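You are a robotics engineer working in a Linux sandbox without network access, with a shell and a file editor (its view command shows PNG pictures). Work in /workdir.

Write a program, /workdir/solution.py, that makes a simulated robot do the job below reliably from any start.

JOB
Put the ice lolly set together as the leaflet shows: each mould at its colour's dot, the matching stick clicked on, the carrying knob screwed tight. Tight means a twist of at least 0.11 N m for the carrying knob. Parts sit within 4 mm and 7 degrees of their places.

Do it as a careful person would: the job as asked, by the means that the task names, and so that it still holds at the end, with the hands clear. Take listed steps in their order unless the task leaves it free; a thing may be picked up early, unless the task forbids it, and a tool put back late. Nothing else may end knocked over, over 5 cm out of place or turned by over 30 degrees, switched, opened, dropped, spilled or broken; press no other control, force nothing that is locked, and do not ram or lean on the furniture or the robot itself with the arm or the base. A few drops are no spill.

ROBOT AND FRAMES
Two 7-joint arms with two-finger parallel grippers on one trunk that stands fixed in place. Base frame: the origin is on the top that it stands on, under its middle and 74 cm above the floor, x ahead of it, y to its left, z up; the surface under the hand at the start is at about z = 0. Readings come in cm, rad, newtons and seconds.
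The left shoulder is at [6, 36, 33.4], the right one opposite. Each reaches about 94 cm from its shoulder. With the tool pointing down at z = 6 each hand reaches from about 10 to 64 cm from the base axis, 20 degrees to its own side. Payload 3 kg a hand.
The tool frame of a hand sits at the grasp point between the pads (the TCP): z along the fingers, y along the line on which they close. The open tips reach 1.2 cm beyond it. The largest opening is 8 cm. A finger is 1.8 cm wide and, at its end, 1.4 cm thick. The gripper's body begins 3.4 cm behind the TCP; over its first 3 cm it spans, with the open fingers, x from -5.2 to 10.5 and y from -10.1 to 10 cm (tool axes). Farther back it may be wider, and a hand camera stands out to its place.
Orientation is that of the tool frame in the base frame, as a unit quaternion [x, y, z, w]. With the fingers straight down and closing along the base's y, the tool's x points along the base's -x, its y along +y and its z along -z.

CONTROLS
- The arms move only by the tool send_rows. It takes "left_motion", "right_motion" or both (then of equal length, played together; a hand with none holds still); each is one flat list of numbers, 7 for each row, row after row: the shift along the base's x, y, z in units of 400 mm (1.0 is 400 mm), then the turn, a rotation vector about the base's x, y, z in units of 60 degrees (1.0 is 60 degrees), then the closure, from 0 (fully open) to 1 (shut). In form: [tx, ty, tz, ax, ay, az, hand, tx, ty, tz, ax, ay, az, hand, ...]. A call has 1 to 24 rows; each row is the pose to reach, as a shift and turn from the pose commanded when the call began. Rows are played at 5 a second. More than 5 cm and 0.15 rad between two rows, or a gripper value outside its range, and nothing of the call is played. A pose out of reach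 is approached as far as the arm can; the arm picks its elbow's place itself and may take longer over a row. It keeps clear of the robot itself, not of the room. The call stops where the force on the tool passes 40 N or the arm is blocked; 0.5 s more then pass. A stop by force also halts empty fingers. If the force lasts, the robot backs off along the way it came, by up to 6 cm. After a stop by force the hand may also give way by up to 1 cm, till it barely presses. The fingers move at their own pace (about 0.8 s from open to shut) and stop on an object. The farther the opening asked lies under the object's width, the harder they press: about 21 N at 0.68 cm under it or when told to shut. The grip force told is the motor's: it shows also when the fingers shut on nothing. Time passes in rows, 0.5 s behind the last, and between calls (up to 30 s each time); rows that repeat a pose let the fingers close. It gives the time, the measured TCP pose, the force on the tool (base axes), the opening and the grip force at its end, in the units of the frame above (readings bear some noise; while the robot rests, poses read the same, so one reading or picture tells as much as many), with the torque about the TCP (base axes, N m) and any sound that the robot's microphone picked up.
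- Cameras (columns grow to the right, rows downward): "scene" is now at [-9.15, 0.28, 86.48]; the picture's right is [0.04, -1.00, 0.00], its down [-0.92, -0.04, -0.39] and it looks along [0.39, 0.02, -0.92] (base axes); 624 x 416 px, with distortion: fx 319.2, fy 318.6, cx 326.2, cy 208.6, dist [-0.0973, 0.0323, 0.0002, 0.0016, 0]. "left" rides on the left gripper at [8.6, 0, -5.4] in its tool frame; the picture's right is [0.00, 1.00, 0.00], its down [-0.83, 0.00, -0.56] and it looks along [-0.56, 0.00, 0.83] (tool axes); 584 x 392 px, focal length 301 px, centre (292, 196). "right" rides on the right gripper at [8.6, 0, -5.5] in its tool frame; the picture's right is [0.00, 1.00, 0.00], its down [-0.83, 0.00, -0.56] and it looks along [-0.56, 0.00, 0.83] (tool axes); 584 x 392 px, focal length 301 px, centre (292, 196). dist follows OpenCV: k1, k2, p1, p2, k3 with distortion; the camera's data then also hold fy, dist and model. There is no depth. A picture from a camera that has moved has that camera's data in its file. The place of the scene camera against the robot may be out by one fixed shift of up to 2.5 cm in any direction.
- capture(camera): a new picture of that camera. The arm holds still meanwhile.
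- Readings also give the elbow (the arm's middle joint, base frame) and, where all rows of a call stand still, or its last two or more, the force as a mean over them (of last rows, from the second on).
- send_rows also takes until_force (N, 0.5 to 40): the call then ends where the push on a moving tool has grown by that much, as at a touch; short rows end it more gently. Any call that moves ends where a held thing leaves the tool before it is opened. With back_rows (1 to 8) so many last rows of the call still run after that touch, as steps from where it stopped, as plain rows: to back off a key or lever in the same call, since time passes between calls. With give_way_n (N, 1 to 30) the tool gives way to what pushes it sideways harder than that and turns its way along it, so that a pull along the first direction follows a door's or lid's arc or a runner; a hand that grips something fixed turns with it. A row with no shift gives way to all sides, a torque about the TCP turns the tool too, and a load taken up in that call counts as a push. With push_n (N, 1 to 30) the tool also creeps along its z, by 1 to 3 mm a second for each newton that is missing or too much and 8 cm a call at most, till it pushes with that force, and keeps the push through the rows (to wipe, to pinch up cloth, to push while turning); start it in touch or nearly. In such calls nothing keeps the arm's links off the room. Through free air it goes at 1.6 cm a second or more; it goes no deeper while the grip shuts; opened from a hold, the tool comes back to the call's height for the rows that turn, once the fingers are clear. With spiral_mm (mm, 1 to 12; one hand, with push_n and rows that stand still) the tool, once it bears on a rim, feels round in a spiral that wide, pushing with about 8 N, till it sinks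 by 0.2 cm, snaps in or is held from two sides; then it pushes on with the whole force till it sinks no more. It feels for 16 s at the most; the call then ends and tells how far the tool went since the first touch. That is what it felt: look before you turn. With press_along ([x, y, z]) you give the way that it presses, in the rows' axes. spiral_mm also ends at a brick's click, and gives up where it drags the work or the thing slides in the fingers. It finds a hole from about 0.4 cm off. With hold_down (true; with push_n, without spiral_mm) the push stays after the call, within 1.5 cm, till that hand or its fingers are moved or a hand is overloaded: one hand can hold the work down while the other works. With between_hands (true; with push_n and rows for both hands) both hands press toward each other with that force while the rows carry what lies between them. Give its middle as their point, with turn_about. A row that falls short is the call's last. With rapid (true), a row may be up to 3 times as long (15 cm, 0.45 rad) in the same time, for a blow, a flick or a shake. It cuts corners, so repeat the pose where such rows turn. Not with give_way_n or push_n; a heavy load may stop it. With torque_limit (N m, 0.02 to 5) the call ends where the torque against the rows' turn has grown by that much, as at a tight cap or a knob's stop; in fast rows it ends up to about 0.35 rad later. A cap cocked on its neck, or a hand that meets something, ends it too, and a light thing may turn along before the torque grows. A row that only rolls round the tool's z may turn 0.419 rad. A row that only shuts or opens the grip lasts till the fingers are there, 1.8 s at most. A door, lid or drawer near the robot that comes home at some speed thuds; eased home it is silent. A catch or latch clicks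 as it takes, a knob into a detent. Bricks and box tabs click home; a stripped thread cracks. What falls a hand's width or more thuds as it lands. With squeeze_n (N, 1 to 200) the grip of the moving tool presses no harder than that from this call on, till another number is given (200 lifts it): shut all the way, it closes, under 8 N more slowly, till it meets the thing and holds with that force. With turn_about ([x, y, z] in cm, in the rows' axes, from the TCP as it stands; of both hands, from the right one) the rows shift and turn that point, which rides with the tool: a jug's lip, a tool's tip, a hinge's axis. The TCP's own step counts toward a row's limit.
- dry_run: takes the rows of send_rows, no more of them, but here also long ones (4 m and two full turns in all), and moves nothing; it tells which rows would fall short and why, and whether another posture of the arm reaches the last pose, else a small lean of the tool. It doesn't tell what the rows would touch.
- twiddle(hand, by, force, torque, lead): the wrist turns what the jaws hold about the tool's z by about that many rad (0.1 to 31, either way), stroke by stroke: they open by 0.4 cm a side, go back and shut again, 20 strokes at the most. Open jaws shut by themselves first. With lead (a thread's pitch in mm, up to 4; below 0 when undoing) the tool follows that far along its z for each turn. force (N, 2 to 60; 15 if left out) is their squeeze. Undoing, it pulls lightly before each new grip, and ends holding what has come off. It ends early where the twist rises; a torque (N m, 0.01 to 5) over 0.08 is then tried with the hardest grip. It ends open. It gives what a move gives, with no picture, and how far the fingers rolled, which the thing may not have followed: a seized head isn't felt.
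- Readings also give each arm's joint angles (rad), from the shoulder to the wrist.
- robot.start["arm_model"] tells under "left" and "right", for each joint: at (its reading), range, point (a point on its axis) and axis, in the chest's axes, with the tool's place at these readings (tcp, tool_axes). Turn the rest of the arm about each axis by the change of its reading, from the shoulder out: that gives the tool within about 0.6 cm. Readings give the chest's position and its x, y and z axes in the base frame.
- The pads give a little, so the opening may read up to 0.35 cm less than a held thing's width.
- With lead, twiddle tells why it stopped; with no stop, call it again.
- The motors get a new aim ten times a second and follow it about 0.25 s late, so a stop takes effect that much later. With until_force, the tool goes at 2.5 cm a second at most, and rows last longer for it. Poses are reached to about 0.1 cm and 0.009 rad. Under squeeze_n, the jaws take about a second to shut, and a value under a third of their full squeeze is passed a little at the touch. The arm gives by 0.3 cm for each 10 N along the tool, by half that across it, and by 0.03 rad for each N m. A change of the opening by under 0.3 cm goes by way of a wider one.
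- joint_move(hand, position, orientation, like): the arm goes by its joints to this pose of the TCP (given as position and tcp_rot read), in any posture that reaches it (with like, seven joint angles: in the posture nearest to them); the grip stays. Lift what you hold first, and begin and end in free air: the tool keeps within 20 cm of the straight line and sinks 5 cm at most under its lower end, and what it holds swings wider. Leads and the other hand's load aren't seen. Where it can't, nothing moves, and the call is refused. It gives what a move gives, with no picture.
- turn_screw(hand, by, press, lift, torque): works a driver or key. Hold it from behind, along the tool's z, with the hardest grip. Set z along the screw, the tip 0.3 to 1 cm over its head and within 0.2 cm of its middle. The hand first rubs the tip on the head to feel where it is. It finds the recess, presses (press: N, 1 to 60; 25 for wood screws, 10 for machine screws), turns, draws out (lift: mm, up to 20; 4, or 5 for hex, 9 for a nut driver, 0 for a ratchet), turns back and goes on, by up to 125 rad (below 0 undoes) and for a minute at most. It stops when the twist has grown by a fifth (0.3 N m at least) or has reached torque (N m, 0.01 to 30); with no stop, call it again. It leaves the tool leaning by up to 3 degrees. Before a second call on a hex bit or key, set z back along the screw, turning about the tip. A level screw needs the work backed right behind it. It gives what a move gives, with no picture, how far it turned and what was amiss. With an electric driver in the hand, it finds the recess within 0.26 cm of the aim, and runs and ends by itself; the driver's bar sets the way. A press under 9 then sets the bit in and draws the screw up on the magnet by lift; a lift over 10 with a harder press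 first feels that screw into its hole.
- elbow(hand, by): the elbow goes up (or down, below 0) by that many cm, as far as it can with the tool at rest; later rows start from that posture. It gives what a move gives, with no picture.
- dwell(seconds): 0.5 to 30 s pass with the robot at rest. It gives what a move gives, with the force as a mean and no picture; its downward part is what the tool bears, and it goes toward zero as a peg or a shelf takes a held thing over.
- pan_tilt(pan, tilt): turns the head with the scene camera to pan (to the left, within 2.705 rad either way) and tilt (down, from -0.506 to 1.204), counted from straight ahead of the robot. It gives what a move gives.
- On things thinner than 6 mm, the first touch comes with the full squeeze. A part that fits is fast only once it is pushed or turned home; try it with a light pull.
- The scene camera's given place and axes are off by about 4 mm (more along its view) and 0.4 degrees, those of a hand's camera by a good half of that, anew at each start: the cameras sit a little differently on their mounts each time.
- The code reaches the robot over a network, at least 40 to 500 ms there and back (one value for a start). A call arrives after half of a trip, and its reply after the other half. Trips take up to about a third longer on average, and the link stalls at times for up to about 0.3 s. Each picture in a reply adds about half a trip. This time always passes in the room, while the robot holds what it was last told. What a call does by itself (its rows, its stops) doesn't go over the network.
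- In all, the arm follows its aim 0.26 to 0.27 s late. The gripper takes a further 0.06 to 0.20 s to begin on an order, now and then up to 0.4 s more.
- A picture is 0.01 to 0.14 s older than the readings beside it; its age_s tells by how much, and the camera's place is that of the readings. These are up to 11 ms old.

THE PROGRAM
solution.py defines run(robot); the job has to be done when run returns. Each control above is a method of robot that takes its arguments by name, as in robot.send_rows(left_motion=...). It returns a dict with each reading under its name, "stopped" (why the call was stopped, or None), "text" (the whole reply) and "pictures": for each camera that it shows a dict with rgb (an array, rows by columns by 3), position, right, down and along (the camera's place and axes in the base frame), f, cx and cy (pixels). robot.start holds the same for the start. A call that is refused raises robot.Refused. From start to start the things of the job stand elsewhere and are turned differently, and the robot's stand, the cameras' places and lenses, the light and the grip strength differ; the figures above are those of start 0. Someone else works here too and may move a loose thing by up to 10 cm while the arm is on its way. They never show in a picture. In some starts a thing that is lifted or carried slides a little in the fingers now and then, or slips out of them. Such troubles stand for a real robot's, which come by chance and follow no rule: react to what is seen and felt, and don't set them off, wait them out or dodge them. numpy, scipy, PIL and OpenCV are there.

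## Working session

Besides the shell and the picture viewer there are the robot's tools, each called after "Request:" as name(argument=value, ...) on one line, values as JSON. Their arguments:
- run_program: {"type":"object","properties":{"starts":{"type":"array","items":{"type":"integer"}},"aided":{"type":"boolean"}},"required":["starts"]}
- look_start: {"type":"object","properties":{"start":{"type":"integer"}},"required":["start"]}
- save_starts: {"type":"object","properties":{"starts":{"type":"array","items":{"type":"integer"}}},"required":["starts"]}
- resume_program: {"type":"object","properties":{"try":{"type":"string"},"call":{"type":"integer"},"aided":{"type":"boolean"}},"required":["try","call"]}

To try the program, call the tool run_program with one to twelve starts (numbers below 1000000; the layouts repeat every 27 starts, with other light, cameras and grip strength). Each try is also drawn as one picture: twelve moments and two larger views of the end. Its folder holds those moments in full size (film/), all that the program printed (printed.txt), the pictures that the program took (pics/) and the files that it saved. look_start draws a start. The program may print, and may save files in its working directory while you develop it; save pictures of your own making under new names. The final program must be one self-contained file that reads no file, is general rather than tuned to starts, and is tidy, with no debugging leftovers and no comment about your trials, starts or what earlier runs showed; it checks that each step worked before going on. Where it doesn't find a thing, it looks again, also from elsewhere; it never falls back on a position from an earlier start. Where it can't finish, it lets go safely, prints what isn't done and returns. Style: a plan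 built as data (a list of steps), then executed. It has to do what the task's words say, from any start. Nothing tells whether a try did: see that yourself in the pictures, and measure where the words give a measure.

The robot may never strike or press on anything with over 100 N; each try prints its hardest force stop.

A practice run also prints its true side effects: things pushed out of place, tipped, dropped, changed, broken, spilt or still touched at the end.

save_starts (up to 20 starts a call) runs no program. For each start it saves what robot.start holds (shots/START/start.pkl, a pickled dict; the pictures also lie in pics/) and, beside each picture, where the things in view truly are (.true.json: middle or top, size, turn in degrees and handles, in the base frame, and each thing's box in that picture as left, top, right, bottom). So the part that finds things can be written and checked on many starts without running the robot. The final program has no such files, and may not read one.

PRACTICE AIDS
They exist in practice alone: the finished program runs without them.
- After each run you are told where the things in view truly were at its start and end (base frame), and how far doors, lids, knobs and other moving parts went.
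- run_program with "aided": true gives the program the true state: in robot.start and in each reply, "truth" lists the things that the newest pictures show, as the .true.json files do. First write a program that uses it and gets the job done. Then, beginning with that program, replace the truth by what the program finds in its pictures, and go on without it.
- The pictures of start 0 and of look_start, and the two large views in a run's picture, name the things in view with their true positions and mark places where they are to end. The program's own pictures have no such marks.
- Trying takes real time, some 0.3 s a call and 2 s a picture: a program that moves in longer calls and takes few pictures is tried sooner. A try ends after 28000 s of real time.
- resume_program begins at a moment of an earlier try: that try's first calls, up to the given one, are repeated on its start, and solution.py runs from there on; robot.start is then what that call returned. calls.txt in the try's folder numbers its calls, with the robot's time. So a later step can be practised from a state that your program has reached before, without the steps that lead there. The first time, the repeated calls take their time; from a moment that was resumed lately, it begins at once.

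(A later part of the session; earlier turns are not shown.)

```bash
cd /workdir && cat src/40_things.py src/55_scene.py src/60_robot.py
```

```text
# ----------------------------------------------------------------------------
# The things of the job.  Each has its z along its upright axis and its x along
# its longer side.
# ----------------------------------------------------------------------------

def rounded(width, depth, radius, z):
    """The outline of a rectangle with round corners."""
    angle = np.pi / 2 * (np.arange(4)[:, None] + np.linspace(0, 1, 4))
    corner = np.array([[1, 1], [-1, 1], [-1, -1], [1, -1]]) * [width / 2 - radius, depth / 2 - radius]
    xy = corner[:, None] + radius * np.stack([np.cos(angle), np.sin(angle)], -1)
    return np.column_stack([xy.reshape(-1, 2), np.full(16, z)])


def slab(width, depth, radius, low, high):
    return np.concatenate([rounded(width, depth, radius, z) for z in (low, high)])


def ring(radius, z, count=12):
    angle = 2 * np.pi * np.arange(count) / count
    return np.column_stack([radius * np.cos(angle), radius * np.sin(angle), np.full(count, z)])


def rod(radius, low, high):
    return np.concatenate([ring(radius, low), ring(radius, high)])


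def tongue(width, thickness, root, tip):
    """A flat bar along z with a round end."""
    angle, out = np.linspace(0, np.pi, 7), np.sign(tip - root) * width / 2
    side = [(width / 2 * np.cos(a), tip - out + out * np.sin(a)) for a in angle]
    side += [(-width / 2, root), (width / 2, root)]
    return np.array([(x, y, z) for x, z in side for y in (-thickness / 2, thickness / 2)])


class Shape:
    """Convex pieces, each given by its corners, and boxes that enclose them.

    The heights are those of its middle where it stands upright: on the table or in a holder.
    A hole is the outline of an opening that faces up.
    """

    def __init__(self, *pieces, boxes=None, heights=(), is_round=False, is_hole=False):
        self.pieces, self.heights, self.is_round, self.is_hole = pieces, heights, is_round, is_hole
        self.points = np.concatenate(pieces)
        self.boxes = boxes or Boxes.spanning(*[np.stack([p.min(0), p.max(0)], -1) for p in pieces])


COLOURS = ("red", "orange", "yellow", "green", "blue", "purple")

MOULD = Shape(np.concatenate([rounded(3.95, 1.95, 0.45, -4.0), rounded(4.6, 2.6, 0.5, 4.0)]),
              boxes=Boxes.spanning((-2.3, 2.3, -1.3, 1.3, 0, 4), (-2.12, 2.12, -1.12, 1.12, -4, 0)),
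              heights=(4.0, 4.5, 6.2))
MOUTH = Shape(rounded(4.28, 2.3, 0.42, 4.0), is_hole=True)
STICK = Shape(tongue(1.2, 0.3, 0.3, -4.7), slab(3.8, 1.8, 0.3, 0.3, 0.9),
              slab(5.4, 3.2, 0.8, 0.9, 1.3), tongue(2.2, 1.2, 1.3, 4.7), heights=(4.7, 5.9, 7.6))
KNOB = Shape(rod(0.75, -5.15, -3.55), rod(0.6, -3.55, 3.45), rod(1.57, 3.45, 5.15),
             heights=(5.15, 5.65, 7.35, 11.0), is_round=True)
TOPS = {MOULD: MOUTH, STICK: STICK, KNOB: Shape(KNOB.pieces[-1])}

RACK_TOP, STUD_TOP, STAND_TOP, BLOCK_TOP = 5.14, 6.3, 6.8, 2.2
RACK = Shape(slab(22.6, 13.6, 0, 0, RACK_TOP), slab(0.7, 0.7, 0, RACK_TOP, STUD_TOP))
RACK_SLOTS = {colour: np.array([7.2 * (k % 3 - 1), 3.4 if k < 3 else -3.4, 0]) for k, colour in enumerate(COLOURS)}
RACK_DOTS = {colour: np.array([x, np.sign(y) * 5.75, RACK_TOP]) for colour, (x, y, _) in RACK_SLOTS.items()}
DOTS = {colour: Shape(ring(0.755, 0, 24) + dot) for colour, dot in RACK_DOTS.items()}

BLOCK = Shape(slab(24, 23, 0, 0, BLOCK_TOP))
BLOCK_SLOTS = np.array([(x, y, 4.5) for x in (-7.8, 0, 7.8) for y in (0, 7.5)])

# The drying stand is a bridge: a plate on two walls.
STAND_HALF = np.array([12.5, 8.5])
STAND = Shape(slab(*2 * STAND_HALF, 0, 0, STAND_TOP),
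              boxes=Boxes.spanning((-12.5, 12.5, -8.5, 8.5, 6.1, STAND_TOP),
                                   (-12.5, -11.8, -8.5, 8.5, 0, 6.1), (11.8, 12.5, -8.5, 8.5, 0, 6.1)))
ABOVE_STAND = Boxes.spanning((-13.7, 13.7, -9.7, 9.7, 6.1, 20))

# The leaflet stands like a tent; its printed side faces its -y.
LEAFLET_FOOT, LEAFLET_TOP = np.array([0, -9.65, 0]), np.array([0, 3.75, 26.5])
LEAFLET = Shape(
    np.array([edge + [x, 0, 0] for edge in (LEAFLET_FOOT, LEAFLET_TOP) for x in (-21, 21)]),
    boxes=(Boxes.spanning((-21, 21, 0, 0.6, 0, 29.7)).at(shift(LEAFLET_FOOT) @ turn(0, -0.468))
           + Boxes.spanning((-21, 21, -4, 9.65, 0, 9), (-21, 21, 0, 8, 9, 19), (-21, 21, 3, 6, 19, 26.5))))


class Thing:
    """Something on the table.  Its pose is None while it is in a hand or its place is not known."""

    def __init__(self, name, shape, colour="white"):
        self.name, self.shape, self.colour = name, shape, colour
        self.pose = None

    def solids(self):
        return Boxes() if self.pose is None else self.shape.boxes.at(self.pose)


class Stand(Thing):
    """The drying stand; home is where it stood before it was slid aside."""

    home = None

    @property
    def is_home(self):
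        return self.home is None or (self.pose is not None and length(self.pose[:3, 3] - self.home) < 2)


class Part(Thing):
    """A thing that belongs on the rack, at seat in the rack's frame."""

    def __init__(self, name, shape, colour, seat):
        super().__init__(name, shape, colour)
        self.seat, self.is_set, self.is_tight, self.was_pressed = seat, False, False, False
        self.match, self.views, self.failed_grips = 0.0, [], []
        self.tracked_as = "pale" if colour == "white" else colour

    def forget(self):
        self.pose, self.match, self.views, self.is_set = None, 0.0, [], False

    def lies(self):
        return self.pose is not None and self.pose[2, 2] < 0.85

    def top(self):
        """The outline that shows best while it stands in a holder."""
        return [(TOPS[self.shape], self.tracked_as)]

    def outlines(self, colour=None):
        shapes = (MOULD, MOUTH) if self.shape is MOULD else (self.shape,)
        return [(shape, colour or self.tracked_as) for shape in shapes]
# ----------------------------------------------------------------------------
# What is known of the room.
# ----------------------------------------------------------------------------

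HEAD = Boxes.spanning((-5.3, 5.3, -5.3, 5.3, 0, 8), (-11, 7.5, -3, 3, 7, 12), (-12, 2.2, -2.5, 2.5, 10, 95))
UNSEEN = Boxes.spanning((16, 100, -100, 100, 0, 27))
GOOD_MATCH, POOR_MATCH = 0.6, 0.3


class Scene:
    def __init__(self, start):
        self.rack, self.block, self.leaflet = Thing("rack", RACK), Thing("block", BLOCK), Thing("leaflet", LEAFLET)
        self.stand = Stand("stand", STAND)
        parts = [Part(f"{colour} {kind}", shape, colour, shift(RACK_SLOTS[colour] + height * EZ))
                 for kind, shape, height in (("mould", MOULD, 4.5), ("stick", STICK, 7.6)) for colour in COLOURS]
        self.parts = {part.name: part for part in parts + [Part("knob", KNOB, "white", shift(0, 0, 11.0))]}
        self.things = {"stand": self.stand, **self.parts}
        self.head = HEAD.at(turn(2, start["head pan, tilt"][0]))
        arms = [Arm(start["arm_model"][name], start["chest position"]) for name in HANDS]
        self.feet = joined(arm.foot + column(5.8, -33, 0).at(shift(arm.shoulder)) for arm in arms)
        self.back, self.right, self.left = 66.0, -52.0, 50.0
        self.heaps, self.unseen, self.outdated = Boxes(), UNSEEN, True

    def furniture(self, without=()):
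        """The table, the walls with the window's sill and handle, and the large things on it."""
        back, right = self.back + 0.8, self.right - 1.5
        room = Boxes.spanning((-100, 100, -100, 100, -10, 0), (back, 110, -100, 100, 0, 200),
                              (-100, 100, -110, right, 0, 200), (back - 6.5, back, -100, 100, 17, 25),
                              (back - 7, back, -100, 100, 52, 72))
        things = [thing for thing in (self.rack, self.block, self.stand, self.leaflet) if thing not in without]
        return room + self.head + joined(thing.solids() for thing in things)

    def solids(self, without=()):
        loose = [part.solids() for part in self.parts.values() if part not in without]
        return self.furniture(without) + self.unseen + joined(loose + [self.heaps] * (self.heaps not in without))

    def in_rack(self, without=()):
        return joined(part.solids() for part in self.parts.values() if part.is_set and part not in without)

    def lying_near(self, part):
        """The other parts that lie so near a part, or near each other, that they may touch."""
        group = [part]
        for member in group:
            group += [other for other in self.parts.values()
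                      if other.lies() and other not in group and apart(other.pose, member.pose)[0] < 10]
        return group[1:]

    def off_seat(self, part, T):
        return unlike(part.shape, T, self.rack.pose @ part.seat)

    def move_rack(self, T):
        for part in self.parts.values():
            if part.is_set:
                part.pose = T @ inverse(self.rack.pose) @ part.pose
        self.rack.pose = T

    def on_stand(self):
        within = ABOVE_STAND.at(self.stand.pose)
        return [part for part in self.parts.values()
                if part.pose is not None and within.nearest(part.pose[:3, 3] + EZ) < 0]

    def move_stand(self, by):
        for thing in self.on_stand() + [self.stand]:
            thing.pose = shift(by) @ thing.pose

    @contextlib.contextmanager
    def supposing(self, gone):
        """Within this, some parts are gone, and things may be moved for a trial."""
        poses = {thing: thing.pose for thing in self.things.values()}
        for part in gone:
            part.pose = None
        try:
            yield
        finally:
            for thing, T in poses.items():
                thing.pose = T

    def find_furniture(self, views):
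        self.back, self.right, self.left = find_table(views)
        volume = Volume(views, (-5, -80, 0), (85, 80, 20), 1.0)
        self.leaflet.pose = find_leaflet(volume, self.rack.pose)
        self.stand.pose = find_stand(volume, self.rack.solids() + self.leaflet.solids() + self.feet,
                                     (8, self.right + 6), (self.back - 6, self.left - 6))
        self.heaps, self.unseen = find_heaps(volume, self.left), Boxes()

    def find_parts(self, views, wanted):
        """Looks for upright parts first, since they hide and explain much of the rest."""
        fixed = self.furniture() + self.heaps + self.feet
        volume = Volume(views, (-8, self.right, 0.5), (self.back, self.left + 12, 13), 1.0, fixed[1:])
        free = fixed.nearest(volume.points) > 0.3
        agreement = {colour: presence(volume, colour, fixed) * free for colour in {part.colour for part in wanted}}
        for upright in (True, False):
            for part in wanted:
                twins = joined(other.solids() for other in self.parts.values()
                               if other is not part and other.colour == part.colour and other.match > GOOD_MATCH)
                apart_from_twins = twins.nearest(volume.points) > 1.5
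                for place in sightings(volume, agreement[part.colour] * apart_from_twins):
                    if part.match < GOOD_MATCH + 0.08:
                        self.find_near(views, part, place, upright)

    def find_block(self, views):
        """Once most moulds are out of the block, it is taken to stay where it is."""
        moulds = [part.pose for part in self.parts.values()
                  if part.shape is MOULD and part.match > GOOD_MATCH and self.off_seat(part, part.pose) > 2]
        known, self.block.pose = self.block.pose, None
        found = find_block(views, moulds, self.solids()[1:] + self.feet)
        self.block.pose = known if found is None else found

    def find_near(self, views, part, place, upright):
        doubtful = [other for other in self.parts.values() if other is part or other.match < GOOD_MATCH]
        found = find_part(views, part, place, self.solids(doubtful), upright)
        if found[1] > max(part.match, POOR_MATCH):
            part.pose, part.match, part.views = found
# ----------------------------------------------------------------------------
# Driving the robot.
# ----------------------------------------------------------------------------

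EMPTY = 0.08


class Trouble(Exception):
    """Something went other than planned."""


class NoWay(Trouble):
    """An arm cannot get to where it should; nothing else has happened."""


class Hand:
    """One arm with its gripper and camera, as last read.

    aim is the pose last commanded; held is the pose of the load in the tool's frame, and
    release the opening that lets go of it.
    """

    def __init__(self, name, start):
        self.name, self.lens = name, Lens()
        self.arm = Arm(start["arm_model"][name], np.array(start["chest position"]))
        self.read(start)
        self.aim, self.closure = self.tool, 0.0
        self.load, self.held, self.release = None, np.eye(4), WIDEST
        self.barred = []

    def read(self, reply):
        self.q = np.array(reply[self.name + "_joint angles"])
        self.tool = pose(Rotation.from_quat(reply[self.name + "_tcp_rot"]).as_matrix(),
                         reply[self.name + "_position"])
        self.opening = reply[self.name + "_opening"]
        self.torque = np.array(reply[self.name + "_wrist_torque"])

    def lag(self, goal):
        """The shift that is missing from the tool to a pose."""
        return (goal - self.tool)[:3, 3]

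    def room_to_roll(self):
        """How far the last joint lets the tool turn anticlockwise and clockwise."""
        return (self.q[6] - self.arm.low[6], self.arm.high[6] - self.q[6])[::int(self.arm.mirror)]

    def carried(self, without=None):
        """The gripper and its load, in the tool's frame."""
        boxes = gripper(self.opening)
        return boxes if self.load in (None, without) else boxes + self.load.shape.boxes.at(self.held)

    def outline(self, without=None):
        """The arm and all it carries as boxes, for telling what they hide."""
        frames = self.arm.frames(self.q)
        links = Boxes(frames[BALL_LINK] @ shift(self.arm.ball_places), np.outer(BALL_RADIUS, [0.9] * 3))
        return links + self.arm.foot + self.carried(without).at(self.tool)

    def unbarred(self, q):
        """Which postures are unlike those that the arm would not go to."""
        return np.abs(q[:, None] - np.reshape(self.barred, (-1, 7))).max(-1).min(-1, initial=9) > 0.2


class Robot:
    """Moves the two hands clear of each other and of what the scene holds."""

    def __init__(self, link, scene):
        self.link, self.scene = link, scene
        self.hands = [Hand(name, link.start) for name in HANDS]
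        self.dice, self.sounds, self.stopped = np.random.default_rng(0), [], ""

    def other(self, hand):
        return self.hands[hand is self.hands[0]]

    def holder(self, part):
        return next((hand for hand in self.hands if hand.load is part), None)

    def call(self, control, **arguments):
        reply = getattr(self.link, control)(**arguments)
        for hand in self.hands:
            hand.read(reply)
        self.sounds.append(str(reply.get("heard")))
        self.stopped = reply["stopped"] or ""
        for hand in self.hands:
            if hand.load and hand.opening < EMPTY:
                hand.load, self.scene.outdated = None, True
                for either in self.hands:
                    either.aim = either.tool
                raise Trouble("it slipped out of the fingers")
        return reply

    def picture(self, hand, of_load=None):
        picture = self.link.capture(camera=hand.name)["pictures"][hand.name]
        return View(picture, hand.tool, hand.lens, joined(either.outline(of_load) for either in self.hands))

    def space(self, hand, carried, other_at=RESTING, without=()):
        """The hand's space with the other arm in some posture, or with only that arm's root."""
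        other = self.other(hand)
        solids = self.scene.solids(without) + other.arm.foot
        frames = other.arm.frames(RESTING if other_at is None else other_at)
        if other_at is None:
            return Space(hand.arm, carried, solids, other.arm.balls(frames)[ROOT_BALLS])
        return Space(hand.arm, carried, solids + other.carried().at(frames[6]), other.arm.balls(frames))

    def travel(self, hand, goal, tool=None):
        """Goes through free air to a posture; tool is the exact pose wanted there.

        Where the robot will not take a leg, other and roomier ways are tried.
        """
        barred = []
        for margin in TRAVEL_MARGIN * np.array([1, 2.5, 4, 2.5, 1.5, 1]):
            space = self.space(hand, hand.carried(), self.other(hand).q)
            way = space.route(hand.q, goal, self.dice, margin, barred)
            if way is None and not barred:
                break
            for q in [q for a, b in zip([hand.q] + way, way) for q in space.legs(a, b)] if way else []:
                if not self.swing(hand, q, tool if q is way[-1] and tool is not None else hand.arm.tool(q)):
                    barred.append((hand.q + q) / 2)
                    break
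                if q is way[-1]:
                    return
        hand.barred.append(goal)
        raise NoWay(f"no way for the {hand.name} arm")

    def swing(self, hand, q, tool):
        """Goes straight to a posture; tells whether the robot took it."""
        try:
            reply = self.call("joint_move", hand=hand.name, position=tool[:3, 3].tolist(), like=q.tolist(),
                              orientation=Rotation.from_matrix(tool[:3, :3]).as_quat().tolist())
        except self.link.Refused:
            return False
        hand.aim = hand.tool if reply["stopped"] else tool
        if reply["stopped"]:
            self.scene.outdated = True
            raise Trouble(f"the {hand.name} arm was stopped on its way")
        return np.abs(hand.q - q).max() < 0.4

    def rest(self, hand):
        """Takes an arm up and back; if the other arm bars its way, that one goes first."""
        if np.abs(hand.q - RESTING).max() > 0.15:
            try:
                self.travel(hand, RESTING)
            except NoWay:
                self.travel(self.other(hand), RESTING)
                self.travel(hand, RESTING)

    def go(self, hand, goal, tool=None):
        """Travels with the other arm out of the way."""
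        self.rest(self.other(hand))
        self.travel(hand, goal, tool)

    def rows(self, hand, poses, **options):
        """Plays poses as rows; tells whether they ran to their end."""
        steps = difference(hand.aim, np.array(poses))
        rows = np.column_stack([steps / np.repeat([40.0, np.pi / 3], 3), np.full(len(steps), hand.closure)])
        reply = self.call("send_rows", **{hand.name + "_motion": rows.ravel().tolist()}, **options)
        fell_short = any("out of reach" in key for key in reply) and length(hand.lag(poses[-1])) > 0.3
        if fell_short or "measured" in self.stopped:
            hand.aim = hand.tool
        elif reply["stopped"]:
            share = -hand.lag(hand.aim) @ steps[-1, :3] / (steps[-1, :3] @ steps[-1, :3] + 1e-9)
            hand.aim = nudged(hand.aim, share * steps[-1])
        else:
            hand.aim = poses[-1]
        return not (reply["stopped"] or fell_short)

    def glide(self, hand, goal, step=1.5, **options):
        """Moves the tool in a straight line and lets it come to rest; tells whether it got there."""
        move = difference(hand.aim, goal)
        count = int(max(length(move[:3]) / step, length(move[3:]) / 0.08)) + 1
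        poses = list(nudged(hand.aim, np.linspace(0, 1, count + 1)[1:, None] * move)) + [goal]
        return all(self.rows(hand, some, **options) for some in batches(poses, 24))

    def roll(self, hand, angle, advance=0.0, **options):
        """Turns the tool clockwise about its own axis while it goes ahead along it."""
        shares = np.linspace(0, 1, int(abs(angle) / 0.3) + 2)[1:]
        return self.rows(hand, hand.aim @ turn(2, angle * shares) @ shift(np.outer(shares, advance * EZ)), **options)

    def jaws(self, hand, opening, **options):
        hand.closure = float(np.clip(1 - opening / WIDEST, 0, 1))
        self.rows(hand, [hand.aim], **options)
```

```bash
cd /workdir && cat src/65_planning.py src/90_plan.py
```

```text
# ----------------------------------------------------------------------------
# Choosing grips.  Costs are in no unit: 0 is as easy as can be, 2 is about
# the bother of passing a part to the other hand.
# ----------------------------------------------------------------------------

HOVER, RISE, FINGERTIP = 5.0, 8.0, 1.2
PASSING_COST, CLEARING_COST, AWKWARD = 2.0, 3.0, 7.0
MEETING_PLACES = np.array([(34, -12, 26), (34, 12, 26), (38, 0, 36)], float)

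# Where a shape may be held: the point, the axis along which the fingers close, the width
# there, the cost, and by how many degrees the pads may be askew and still get a hold.
GRIP_SITES = {
    MOULD: [((0, 0, 3.6), EY, 2.5, 0.0, 30), ((0, 0, 3.6), EX, 4.5, 0.6, 15),
            ((0, 0, -1.6), EY, 2.15, 0.2, 30), ((0, 0, -1.6), EX, 4.15, 0.3, 15)],
    STICK: [((0, 0, 3.3), EY, 1.2, 0.0, 45), ((0, 0, 3.1), EX, 2.2, 0.7, 30),
            ((0, 0, -2.0), EY, 0.3, 0.1, 45), ((0, 0, -3.4), EY, 0.3, 0.2, 45),
            ((0, 0, -2.0), EX, 1.2, 0.3, 30), ((0, 0, -3.4), EX, 1.2, 0.4, 30),
            ((0, 0, 1.1), EY, 3.2, 1.5, 15), ((0, 0, 1.1), EX, 5.4, 1.5, 15),
            ((-2.25, 0, 0.8), EZ, 1.0, 1.0, 30), ((2.25, 0, 0.8), EZ, 1.0, 1.0, 30),
            ((0, -1.35, 1.1), EZ, 0.4, 0.5, 45), ((0, 1.35, 1.1), EZ, 0.4, 0.5, 45)],
    KNOB: [((0, 0, 4.4), EY, 3.1, 0.0, 0), ((0, 0, 0.3), EY, 1.2, 0.2, 45), ((0, 0, -2.3), EY, 1.2, 0.3, 45)]}

# tool is in the part's frame; short is how far the TCP stays back from the point that is held.
GRIP = np.dtype([("tool", float, (4, 4)), ("width", float), ("opening", float), ("short", float),
                 ("cost", float), ("play", float), ("number", int)])

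# The hand hovers in that posture; way_out holds the shifts that free the part.
Pick = namedtuple("Pick", "cost hand grip posture way_out", defaults=[None] * 4)


def swept(tool, opening):
    """The gripper on its way in to a pose."""
    return [gripper(opening).at(backed(tool, by)) for by in (0, HOVER / 2, HOVER)]


def least_gap(solids, sweep):
    return np.min([solids.gap(boxes, 1.5) for boxes in sweep], 0)


def tightness(gap, least=0.1):
    return np.where(gap < least, np.inf, 2.5 * np.maximum(0.8 - gap, 0))


@functools.cache
def grips_of(shape):
    """All the grips with the pads flat on a shape."""
    grips = []
    for point, axis, width, cost, play in GRIP_SITES[shape]:
        ahead = EX if axis is EZ else -EZ
        site = pose(np.stack([np.cross(axis, ahead), axis, ahead], -1), point)
        for pitch, flip, short in itertools.product(np.radians(np.arange(0, 360, 15)), (0, np.pi), (0, 0.5, 0.9)):
            tool = backed(site @ turn(1, pitch) @ turn(2, flip), short)
            if least_gap(shape.boxes, swept(tool, width + 1.4) + [gripper(width + 0.3).at(tool)]) > 0.05:
                for spin in np.radians(np.arange(0, 180, 30) if shape.is_round else [0]):
                    grips.append((turn(2, spin) @ tool, width, width + 1.4, short, cost + 1.6 * short,
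                                  np.radians(play + 1), len(grips)))
    return np.array(grips, GRIP).view(np.recarray)


@functools.cache
def askew_grips(shape):
    """The grips, and the same turned a little off.  Closing the pads squares the part up again."""
    spins = np.concatenate([[0 * EX]] + [ring(np.radians(15 * k), 0, 4 + 4 * k)[:, [0, 2, 1]] for k in (1, 2, 3)])
    number, which = np.nonzero(length(spins) < grips_of(shape).play[:, None])
    grips, angle = grips_of(shape)[number], length(spins[which])
    contact = shift(np.outer(grips.short, EZ))
    grips.tool = grips.tool @ contact @ pose(rotation_of(spins[which])) @ inverse(contact)
    grips.opening = np.minimum(grips.opening + 2.2 * angle, WIDEST - 0.1)
    grips.cost += 2.2 * angle / np.sqrt(grips.play)
    return grips


@functools.cache
def room_for(shape, number):
    """Which grips leave room for the other hand to take the grip of that number."""
    grips = grips_of(shape)
    return least_gap(joined(swept(grips.tool[number], grips.opening[number])), swept(grips.tool, grips.opening)) > 0.8


class Planner:
    def __init__(self, robot):
        self.robot, self.scene = robot, robot.scene

    def reach(self, hand, paths, without=(), other_at=RESTING):
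        q, cost = self.robot.space(hand, GRIPPER_BODY, other_at, without).reach(paths)
        return q, np.where(hand.unbarred(q), cost, np.inf)

    def settings(self, hand, part, grips, openings):
        """For each grip: the cost of setting the part in, the posture above its seat, and that seat."""
        count = 6 if part.shape.is_round else 2
        seats = part.seat @ turn(2, np.arange(count) * 2 * np.pi / count)
        tools = (self.scene.rack.pose @ seats @ grips[:, None]).reshape(-1, 4, 4)
        lean = np.arccos(np.clip(-tools[:, 2, 2], -1, 1))
        cost = np.where(lean < (0.4 if part.shape.is_round else 1.1), lean + lean ** 2, np.inf)
        near = self.scene.solids([part]).near(tools[0, :3, 3], 35)
        some = np.flatnonzero(cost < np.inf)
        opening = np.repeat(openings, count)[some]
        sweep = swept(tools[some], opening) + [gripper(opening).at(raised(tools[some], by)) for by in (2, RISE / 2)]
        cost[some] += tightness(least_gap(near, sweep), 0.25)
        some, q = np.flatnonzero(cost < np.inf), np.zeros((len(tools), 7))
        q[some], effort = self.reach(hand, np.stack([backed(tools[some], HOVER), tools[some],
                                                     raised(tools[some], RISE)], 1), [part])
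        cost[some] += effort
        best = cost.reshape(-1, count).argmin(1)
        rows = np.arange(len(grips)) * count + best
        return cost[rows], q[rows], seats[best]

    def onward(self, part):
        """For each hand: what it would cost to get the part to its seat from each of its grips."""
        grips = grips_of(part.shape)
        deep = grips[(grips.short < 0.6) & (grips.cost < 1.0)]
        setting = {hand: self.settings(hand, part, deep.tool, deep.opening)[0] for hand in self.robot.hands}
        costs = {}
        for hand, own in setting.items():
            others = setting[self.robot.other(hand)] + deep.cost
            cost = np.full(len(grips), (own + deep.cost).min() + 2.5 * PASSING_COST)
            cost[deep.number] = np.minimum(cost[deep.number], own)
            for k in np.argsort(others)[:10]:
                cost = np.minimum(cost, np.where(room_for(part.shape, deep.number[k]), others[k] + PASSING_COST, np.inf))
            costs[hand] = cost
        return costs

    def surroundings(self, part):
        """What the fingers must not touch near a part, and the parts that lie about."""
        lying = [other for other in self.scene.parts.values() if other.lies() and other is not part]
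        hard = self.scene.solids(lying + [part, self.scene.heaps]) + self.scene.feet
        return hard.near(part.pose[:3, 3], 35), joined(other.solids() for other in lying)

    def way_out(self, part, hard):
        """The shifts that free a part: out of its holder, or from under what overhangs it."""
        if not part.lies():
            return np.outer((0.25, RISE / 2, RISE), part.pose[:3, 2])
        asides = np.concatenate([[0 * EX]] + [ring(by, 0.25) for by in (2, 4, 7, 10)])
        ways = np.stack([asides, asides + 2.5 * EZ, asides + 5.5 * EZ], 1)
        on_the_way = np.concatenate([ways[:, :1] / 2 + 0.3 * EZ, ways + 0.3 * EZ, ways + 1.5 * EZ], 1)
        moved = part.shape.boxes.at(shift(on_the_way) @ part.pose)
        gaps = np.minimum(hard.gap(moved).min(1), -0.3)
        if self.scene.stand.pose is not None and part.pose[2, 3] < STAND_TOP - 1:
            gaps += np.minimum(ABOVE_STAND.at(self.scene.stand.pose).gap(moved)[:, -1], 0)
        return ways[(gaps - 0.05 * length(asides)).argmax()]

    def pick(self, part):
        """The best way to pick a part up; its cost is infinite if there is none."""
        hard, lying = self.surroundings(part)
        way_out, onward = self.way_out(part, hard), self.onward(part)
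        best = self.pick_along(part, way_out, hard, lying, onward)
        if best.cost == np.inf and part.lies():
            return self.pick_along(part, way_out[:-1], hard, lying, onward)
        return best

    def pick_along(self, part, way_out, hard, lying, onward):
        grips = askew_grips(part.shape)
        tools = part.pose @ grips.tool
        cost = grips.cost + 0.4 * (1 + tools[:, 2, 2])
        for failed in part.failed_grips:
            distance, angle = apart(tools, failed)
            cost += 1.5 * np.exp(-(distance / 2) ** 2 - (angle / 0.5) ** 2)
        hope = cost + np.minimum(*onward.values())[grips.number]
        hope[(tools[:, 2, 2] > 0.1) | (apply(tools, SHUT_GRIPPER.T[:, :3, 3])[..., 2].min(-1) < 0.5)] = np.inf
        best = Pick(np.inf)
        for some in batches(np.argsort(hope), 150):
            if hope[some[0]] >= best.cost - 0.1:
                break
            crowding = self.crowding(part, grips[some], hard, lying, way_out)
            for hand in self.robot.hands:
                total = cost[some] + crowding + onward[hand][grips.number[some]]
                few = np.argsort(total)[:min(50, np.sum(total < best.cost))]
                paths = [shift(by) @ tools[some[few]] for by in way_out[::-1]] + [backed(tools[some[few]], HOVER)]
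                q, effort = self.reach(hand, np.stack(paths, 1), [part, self.scene.heaps])
                if len(few) and (total[few] + effort).min() < best.cost:
                    k = (total[few] + effort).argmin()
                    best = Pick(total[few[k]] + effort[k], hand, grips[some[few[k]]], q[k], way_out)
        return best

    def crowding(self, part, grips, hard, lying, way_out):
        """For each grip: the cost of too little room and of a poor view.

        At a price, the gripper may brush a part that lies beside, or dent a heap of cloth.
        """
        tools, heaps = part.pose @ grips.tool, self.scene.heaps
        cost = tightness(hard.gap(gripper(grips.opening).at(tools), 1.5))
        some = cost < np.inf
        if some.any():
            sweep = swept(tools[some], grips.opening[some])
            carried = [gripper(grips.width[some]).at(shift(by) @ tools[some]) for by in way_out]
            points = apply(part.pose, probes(part.shape)[0])
            eyes = (backed(tools[some], HOVER) @ CAMERA_MOUNT)[:, :3, 3]
            beside = least_gap(lying, sweep)
            cost[some] = (tightness(least_gap(hard, sweep + carried)) + tightness(least_gap(heaps, sweep + carried), -2)
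                          + tightness(beside, -0.8) + 3 * (beside < -0.1)
                          + np.where(least_gap(part.solids(), sweep) < 0.05, np.inf, 0)
                          + [1.5 * (hard + lying + heaps).hides(eye, points).mean() for eye in eyes])
        return cost

    def clearing(self, part, worth):
        """The shift of the stand that best frees a part for less than that is worth, or None.

        With it come the parts that lie in the stand's way.
        """
        scene, stand, best = self.scene, self.scene.stand, (None, [])
        if stand.pose is None or stand.solids().nearest(part.pose[:3, 3]) > 15:
            return best
        lying = [other for other in scene.parts.values() if other.lies() and other is not part]
        fixed = (scene.solids(scene.on_stand() + lying + [stand]) + scene.feet)[1:]
        for far, side in itertools.product((4, 8, 11), range(4)):
            facing, (ahead, across) = stand.pose @ turn(2, side * np.pi / 2), np.roll(STAND_HALF, side)
            by, path = far * facing[:3, 0], Boxes.spanning((ahead, ahead + far, -across, across, 0.5, 11)).at(facing)
            in_the_way = [other for other in lying if other.solids().gap(path) < 0.3]
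            price = CLEARING_COST + 0.2 * far + PASSING_COST * len(in_the_way)
            helps = part in scene.on_stand() or by @ (part.pose - stand.pose)[:3, 3] < 0
            if helps and price < worth and fixed.gap(path) > 0.3 and self.sliding(by):
                with scene.supposing(scene.lying_near(part) + in_the_way):
                    scene.move_stand(by)
                    cost = self.pick(part).cost + price
                if cost < worth:
                    worth, best = cost, (by, in_the_way)
        return best

    def sliding(self, by):
        """The best hand to slide the stand with, its posture to hover in and its pose on the stand; or None."""
        scene, stand = self.scene, self.scene.stand
        lean, flip, _ = lattice((0, -0.2, 0.2, -0.4, 0.4), (0, np.pi), [0]).T
        tips = shift(stand.pose[:3, 3] + STAND_TOP * EZ) @ frame_along(-EZ, stand.pose[:3, 1])
        tools, options = backed(tips @ turn(1, lean) @ turn(2, flip), FINGERTIP), []
        gaps = [scene.solids(without + [stand]).gap(gripper(WIDEST).at(T), 1.5)
                for without, T in (([], tools), (scene.on_stand(), shift(by) @ tools))]
        paths = np.stack([raised(shift(by) @ tools, HOVER), shift(by) @ tools, tools, raised(tools, HOVER)], 1)
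        for hand in self.robot.hands:
            q, effort = self.reach(hand, paths, scene.on_stand())
            options += zip(tightness(np.minimum(*gaps)) + 2 * np.abs(lean) + effort, [hand] * len(q), q, tools)
        best = min(options, key=lambda option: option[0])
        return best[1:] if best[0] < np.inf else None

    def from_above(self, part, point):
        """The best hand to come straight down on a point with, and the posture and pose to hover in."""
        tools = shift(point) @ turn(1, np.pi) @ turn(2, np.arange(12) * np.pi / 6)
        options = []
        for hand in self.robot.hands:
            q, cost = self.reach(hand, np.stack([tools, backed(tools, HOVER)], 1), [part])
            options += zip(cost + 0.1 * length(q - hand.q), [hand] * len(q), q, backed(tools, HOVER))
        best = min(options, key=lambda option: option[0])
        if best[0] == np.inf:
            raise NoWay("no arm reaches it from above")
        return best[1:]

    def passing(self, giver, opening):
        """The other hand's best grip on the giver's load, and both postures and tool poses to meet in."""
        taker, part = self.robot.other(giver), giver.load
        grips = grips_of(part.shape)
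        gap = least_gap(joined(swept(inverse(giver.held), opening)), swept(grips.tool, grips.opening))
        cost = grips.cost + self.onward(part)[taker] + np.where(gap < 0.4, np.inf, 0.6 * np.maximum(2 - gap, 0))
        for k in np.argsort(cost)[:min(6, np.sum(cost < np.inf))]:
            meeting = self.meeting(giver, taker, grips[k])
            if meeting:
                return (grips[k],) + meeting
        raise Trouble("the hands cannot meet")

    def meeting(self, giver, taker, grip):
        turns = frame_along(sphere_points(60), EX)[:, None] @ turn(2, np.arange(10) * np.pi / 5)
        places = (shift(MEETING_PLACES)[:, None, None] @ turns).reshape(-1, 4, 4)
        giving, taking = places @ inverse(giver.held), places @ grip.tool
        ease = sum(tools[:, :3, 2] @ [0.1, -0.6 * np.sign(hand.arm.shoulder[1]), -0.8]
                   for hand, tools in ((giver, giving), (taker, taking)))
        some = np.argsort(-ease)[:120]
        giving, taking = giving[some], taking[some]
        q_giver, giver_cost = self.reach(giver, np.stack([backed(giving, HOVER), giving], 1), other_at=None)
        q_taker, taker_cost = self.reach(taker, np.stack([taking, backed(taking, HOVER)], 1), other_at=None)
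        cost = giver_cost + taker_cost + 0.02 * giving[:, 2, 3]
        for k in np.argsort(cost)[:30]:
            if cost[k] == np.inf:
                break
            close = taker.arm.follow(q_taker[k], taking[k])[0]
            space = Space(taker.arm, GRIPPER_BODY, GRIPPER_BODY.at(giving[k]), giver.arm.balls(giver.arm.frames(q_giver[k])))
            if (space.clearance(np.array([q_taker[k], close])).min() > 0.3
                    and self.robot.space(giver, giver.carried()).clearance(q_giver[k, None]) > TRAVEL_MARGIN):
                return q_giver[k], giving[k], q_taker[k], backed(taking[k], HOVER)
        return None
# ----------------------------------------------------------------------------
# The job.
# ----------------------------------------------------------------------------

# A step works on a thing till that thing has the state named; first the parts in needs have to be set.
# The steps of one stage are those of one picture on the leaflet.
Step = namedtuple("Step", "stage text action thing state needs")

ROWS = (("yellow", "orange", "red"), ("purple", "blue", "green"))
PLAN = ([Step(2 + row, f"set the {colour} mould at its dot", Worker.set_in, f"{colour} mould", "is_set", [])
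         for row, colours in enumerate(ROWS) for colour in colours]
        + [Step(4 + row, f"click the {colour} stick on", Worker.set_in, f"{colour} stick", "is_set", [f"{colour} mould"])
           for row, colours in enumerate(ROWS) for colour in colours]
        + [Step(6, "start the carrying knob on its stud", Worker.set_in, "knob", "is_set", []),
           Step(6, "screw the carrying knob tight", Worker.tighten, "knob", "is_tight", ["knob"]),
           Step(7, "slide the drying stand back to its place", Worker.slide_back, "stand", "is_home", [])])
ATTEMPTS, PASSES, ROUNDS = 4, 2, 3


def is_done(step, things):
    return getattr(things[step.thing], step.state)


def attempt(text, worker, action, *arguments):
    """Whatever goes wrong is reported and the work goes on; after a surprise, with a new look round."""
    try:
        action(*arguments)
    except Exception as trouble:
        worker.scene.outdated |= not isinstance(trouble, Trouble)
        print(f"Trying to {text}: {trouble}.")


def carry_out(step, worker):
    """Tries a step until it has been seen to work."""
    things = worker.scene.things
    for _ in range(ATTEMPTS):
        if not is_done(step, things) and all(things[name].is_set for name in step.needs):
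            attempt(step.text, worker, step.action, worker, things[step.thing])


def run(robot):
    worker = Worker(robot)
    attempt("get ready", worker, worker.get_ready)
    for _ in range(ROUNDS):
        for _, steps in itertools.groupby(PLAN, lambda step: step.stage):
            for step in list(steps) * PASSES:
                carry_out(step, worker)
        attempt("free the hands", worker, worker.withdraw)
        attempt("look the set over", worker, worker.eyes.review)
        undone = [step.text for step in PLAN if not is_done(step, worker.scene.things)]
        if not undone:
            break
    attempt("take the hands away", worker, worker.withdraw)
    print("Not done: " + "; ".join(undone) + "." if undone else "The lolly set is put together.")
```

```bash
cd /workdir && cat src/70_looking.py
```

```text
# ----------------------------------------------------------------------------
# Looking with the hand cameras.
# ----------------------------------------------------------------------------

# From where to where the left hand looks over its half of the table; the right does the same.
OVERVIEW = [((50, 38, 44), (48, 42, 0)), ((34, 42, 42), (24, 42, 0)),
            ((26, 14, 42), (24, 26, 0)), ((46, 6, 42), (38, 6, 0))]
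FROM_ELSEWHERE = [((30, 4, 40), (10, 10, 0)), ((26, 26, 40), (46, 30, 0)), ((54, 26, 44), (64, 32, 0)),
                  ((52, 44, 40), (34, 30, 0)), ((28, 46, 42), (8, 54, 0))]
CLOSE = 22.0
SLID = np.array([0.4, 0.08, 0.3, 0.012, 0.012, 0.012])
PIVOTED = np.array([0.8, 0.12, 0.8, 0.02, 0.25, 0.02])
ASKEW = np.array([0.6, 0.3, 0.6, 0.15, 0.25, 0.15])
NEAR_BY = np.array([0.4, 0.4, 0.3, 0.06, 0.06, 0.08])
STANDING = np.array([0.4, 0.4, 0.03, 0.003, 0.003, 0.08])
IN_RACK = np.array([0.3, 0.3, 1e-3, 1e-4, 1e-4, 0.03])


def clarity(edges):
    """Like match, but for however little of the outline is in view; None if that is too little."""
    contrast = np.concatenate([np.zeros(0)] + [found.contrast for found in edges])
    return contrast.mean() if len(contrast) > 20 else None


def is_missing(seen, least):
    """Whether a clarity shows that a thing is not there, as against hidden."""
    return seen is not None and seen < least


class Eyes:
    def __init__(self, robot):
        self.robot, self.scene = robot, robot.scene

    def look(self, hands, eyes, target, eye_costs):
        """A picture of the target from one of the eyes, or None if no hand gets there."""
        cameras = frame_along(target - eyes, EY)[:, None] @ turn(2, np.arange(12) * np.pi / 6)
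        cameras[..., :3, 3] = eyes[:, None]
        tools = cameras.reshape(-1, 4, 4) @ inverse(CAMERA_MOUNT)
        options = []
        for hand in hands:
            space = self.robot.space(hand, hand.carried())
            fitting = np.flatnonzero(space.solids.gap(space.carried.at(tools)) > TRAVEL_MARGIN)
            q, index = hand.arm.postures(tools[fitting], margin=0.15)
            cost = hand.arm.awkwardness(q) + 0.2 * length(q - hand.q) + eye_costs[fitting[index] // 12]
            q, cost = q[hand.unbarred(q)], cost[hand.unbarred(q)]
            best = space.cheapest(q, cost)
            if best is not None:
                options.append((cost[best], hand, q[best]))
        for _, hand, q in sorted(options, key=lambda option: option[0]):
            with contextlib.suppress(NoWay):
                self.robot.go(hand, q)
                return self.robot.picture(hand)
        return None

    def look_from(self, hand, eye, target):
        asides = np.concatenate([[0 * EX, 4 * EZ], ring(4, 0, 4), ring(6, 7, 4)])
        view = self.look([hand], eye + asides, np.array(target, float), 0.08 * length(asides))
        return [view] if view else []

    def look_closely(self, part):
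        """A picture of a part from near by, from a side that it has not been seen from yet."""
        points, middle = apply(part.pose, probes(part.shape)[0]), part.pose[:3, 3]
        directions, solids = sphere_points(130)[:39], self.scene.solids([part]) + self.scene.feet
        costs = 1 - directions[:, 2] + [4 * solids.hides(middle + CLOSE * way, points).mean() for way in directions]
        for view in self.close_views(part):
            costs += 2 * ramp(directions @ unit(view.eye() - middle), 0.65, 1)
        return self.look(self.robot.hands, middle + CLOSE * directions, middle, costs)

    @staticmethod
    def close_views(part):
        return [view for view in part.views if length(view.eye() - part.pose[:3, 3]) < CLOSE + 4]

    def sweep(self, outlooks):
        views = []
        for hand in self.robot.hands:
            side = np.array([1, np.sign(hand.arm.shoulder[1]), 1])
            own = [view for eye, target in outlooks for view in self.look_from(hand, side * eye, side * target)]
            if own:
                hand.lens.balance(own)
            views += own
        return views

    def view_rack(self):
        """Pictures of the rack from both of its long sides, with both hands."""
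        views = []
        for hand, ahead in zip(self.robot.hands, (1, -1)):
            middle = apply(self.scene.rack.pose, [RACK_TOP * EZ])[0]
            for eye in apply(self.scene.rack.pose, [(5 * ahead, 12, 30), (-5 * ahead, -12, 30)]):
                views += self.look_from(hand, eye, middle)
        return views

    def survey(self, outlooks):
        """Finds everything anew, and learns how the cameras sit on their mounts."""
        scene, lenses = self.scene, [hand.lens for hand in self.robot.hands]
        for hand in self.robot.hands:
            self.robot.rest(hand)
        scene.unseen, scene.outdated = UNSEEN, True
        views = self.sweep(outlooks)
        rack = find_rack(views)
        if rack is None:
            views += self.sweep(FROM_ELSEWHERE)
            rack = find_rack(views)
        if rack is None:
            raise Trouble("the rack is not to be seen")
        wanted = [part for part in scene.parts.values() if not part.is_set and not self.robot.holder(part)]
        for part in wanted:
            part.forget()
        scene.move_rack(rack)
        scene.move_rack(calibrate(views, lenses, scene.rack.pose, scene.in_rack()))
        scene.find_furniture(views)
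        scene.find_parts(views, wanted)
        scene.find_block(views)
        scene.move_rack(calibrate(views + self.view_rack(), lenses, scene.rack.pose, scene.in_rack()))
        scene.outdated = False

    def lose_track(self, thing):
        self.scene.outdated = True
        return Trouble(f"the {thing.name} is not where it was")

    def locate(self, part):
        """Makes sure of a part's pose; one that lies about is looked at from near by."""
        if part.pose is None:
            self.survey(OVERVIEW + FROM_ELSEWHERE)
        if part.pose is None:
            raise Trouble(f"the {part.name} is not to be seen")
        for _ in range(4):
            if part.match > GOOD_MATCH and (part.pose[2, 2] > 0.99 or len(self.close_views(part)) > 1):
                return
            view = self.look_closely(part)
            if view is None:
                return
            part.views = part.views + [view]
            if len(part.views) > 1:
                part.pose, part.match = fit_part(part.views, part, part.pose, self.scene.solids([part]))
                if part.match < GOOD_MATCH:
                    self.scene.find_near(part.views, part, part.pose[:3, 3], upright=False)
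                if is_missing(self.refit(part, view, NEAR_BY / 4)[1], 0.3):
                    raise self.lose_track(part)

    def refit(self, part, view, spread=NEAR_BY):
        """A part's pose in one new picture, and how clearly it is there."""
        solids = self.scene.solids([part])
        if stands(part.shape, part.pose):
            T, edges = fit([view], part.top(), stood_up(part.shape, part.pose), solids, np.minimum(spread, STANDING))
        else:
            T, edges = fit([view], part.outlines(), part.pose, solids, spread)
        return T, clarity(edges)

    def confirm(self, hand, part):
        """Updates the pose of the part that the hand hovers over; earlier pictures count if they agree."""
        view = self.robot.picture(hand)
        T, seen = self.refit(part, view)
        if seen is None:
            return
        if seen < (0.3 if part.shape is KNOB else 0.4) or unlike(part.shape, T, part.pose) > 2:
            raise self.lose_track(part)
        if part.lies():
            agreed, edges = fit(self.close_views(part) + [view], part.outlines(), part.pose, self.scene.solids([part]))
            if (clarity([found for found in edges if found.view is view]) or 0) > seen - 0.1:
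                T = agreed
        part.pose = T

    def inspect(self, hand, views, may_pivot=True):
        """Measures how the load lies in the fingers; the first view is the hand's own.

        Gives how clearly it is there, or None if too little of it would be in view.
        """
        tool, solids = views[0].given @ inverse(CAMERA_MOUNT), self.scene.furniture()

        def attempt(guess, spread, doubt):
            T, edges = fit(views, hand.load.outlines(), tool @ guess @ hand.held, solids, spread, frame=tool)
            return match(edges) - doubt, inverse(tool) @ T, clarity(edges)

        best = attempt(np.eye(4), SLID, 0)
        guesses = [(np.eye(4), PIVOTED, 0.04), (np.eye(4), ASKEW, 0.08)]
        guesses += [(turn(1, pitch) @ shift(x, 0, z), PIVOTED, 0.04 + 0.1 * abs(pitch))
                    for pitch, x, z in itertools.product((0, -0.3, 0.3, -0.6, 0.6), (-0.5, 0.5), (0, 1))]
        guesses += [(turn(axis, angle), ASKEW, 0.1) for axis in (0, 2) for angle in (-0.3, 0.3)]
        for k, guess in enumerate(guesses if may_pivot and best[2] is not None else []):
            if k > 1 and (best[2] or 0) > 0.75:
                break
            best = max(best, attempt(*guess), key=lambda one: one[0])
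        if (best[2] or 0) > (0.45 if may_pivot else 0.6):
            hand.held = best[1]
        return best[2]

    def find_rack_again(self, views, hiding):
        """Updates the rack's pose from its dots."""
        rack, edges = fit(views, [(DOTS[colour], colour) for colour in COLOURS], self.scene.rack.pose, hiding,
                          IN_RACK, (0.8, 0.4, 0.2, 0.15))
        if is_missing(clarity(edges), 0.4):
            raise self.lose_track(self.scene.rack)
        self.scene.move_rack(rack)

    def find_seat(self, hand, view, seat):
        """Where the load has to go, from a picture taken above its seat."""
        scene, part = self.scene, hand.load
        load = part.shape.boxes.at(hand.tool @ hand.held)
        if part.shape is not STICK:
            self.find_rack_again([view], scene.in_rack() + load)
            return scene.rack.pose @ seat
        with contextlib.suppress(Trouble):
            self.find_rack_again([view], scene.in_rack() + load)
        mould = scene.parts[f"{part.colour} mould"]
        mould.pose, edges = fit([view], [(MOUTH, part.colour)], scene.rack.pose @ mould.seat,
                                scene.in_rack([mould]) + load, IN_RACK * [1, 1, 1, 1, 1, 2], (0.6, 0.4, 0.2, 0.15))
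        if is_missing(clarity(edges), 0.4):
            raise self.lose_track(mould)
        return mould.pose @ inverse(mould.seat) @ seat

    def sits_right(self, part, views):
        """Whether pictures show the part in its seat."""
        T, edges = fit(views, part.top(), part.pose, self.scene.in_rack([part]), STANDING)
        return not is_missing(clarity(edges), 0.35) and self.scene.off_seat(part, T) < 1.0

    def review(self):
        """Looks the set over; a part that is not seen in its seat is no longer taken as set."""
        scene = self.scene
        if scene.outdated:
            self.survey(OVERVIEW)
        views = self.view_rack()
        self.find_rack_again(views, scene.in_rack())
        for part in [part for part in scene.parts.values() if part.is_set and not self.sits_right(part, views)]:
            print(f"The {part.name} is not seen in its seat.")
            part.is_set, part.is_tight, scene.outdated = False, False, True
```

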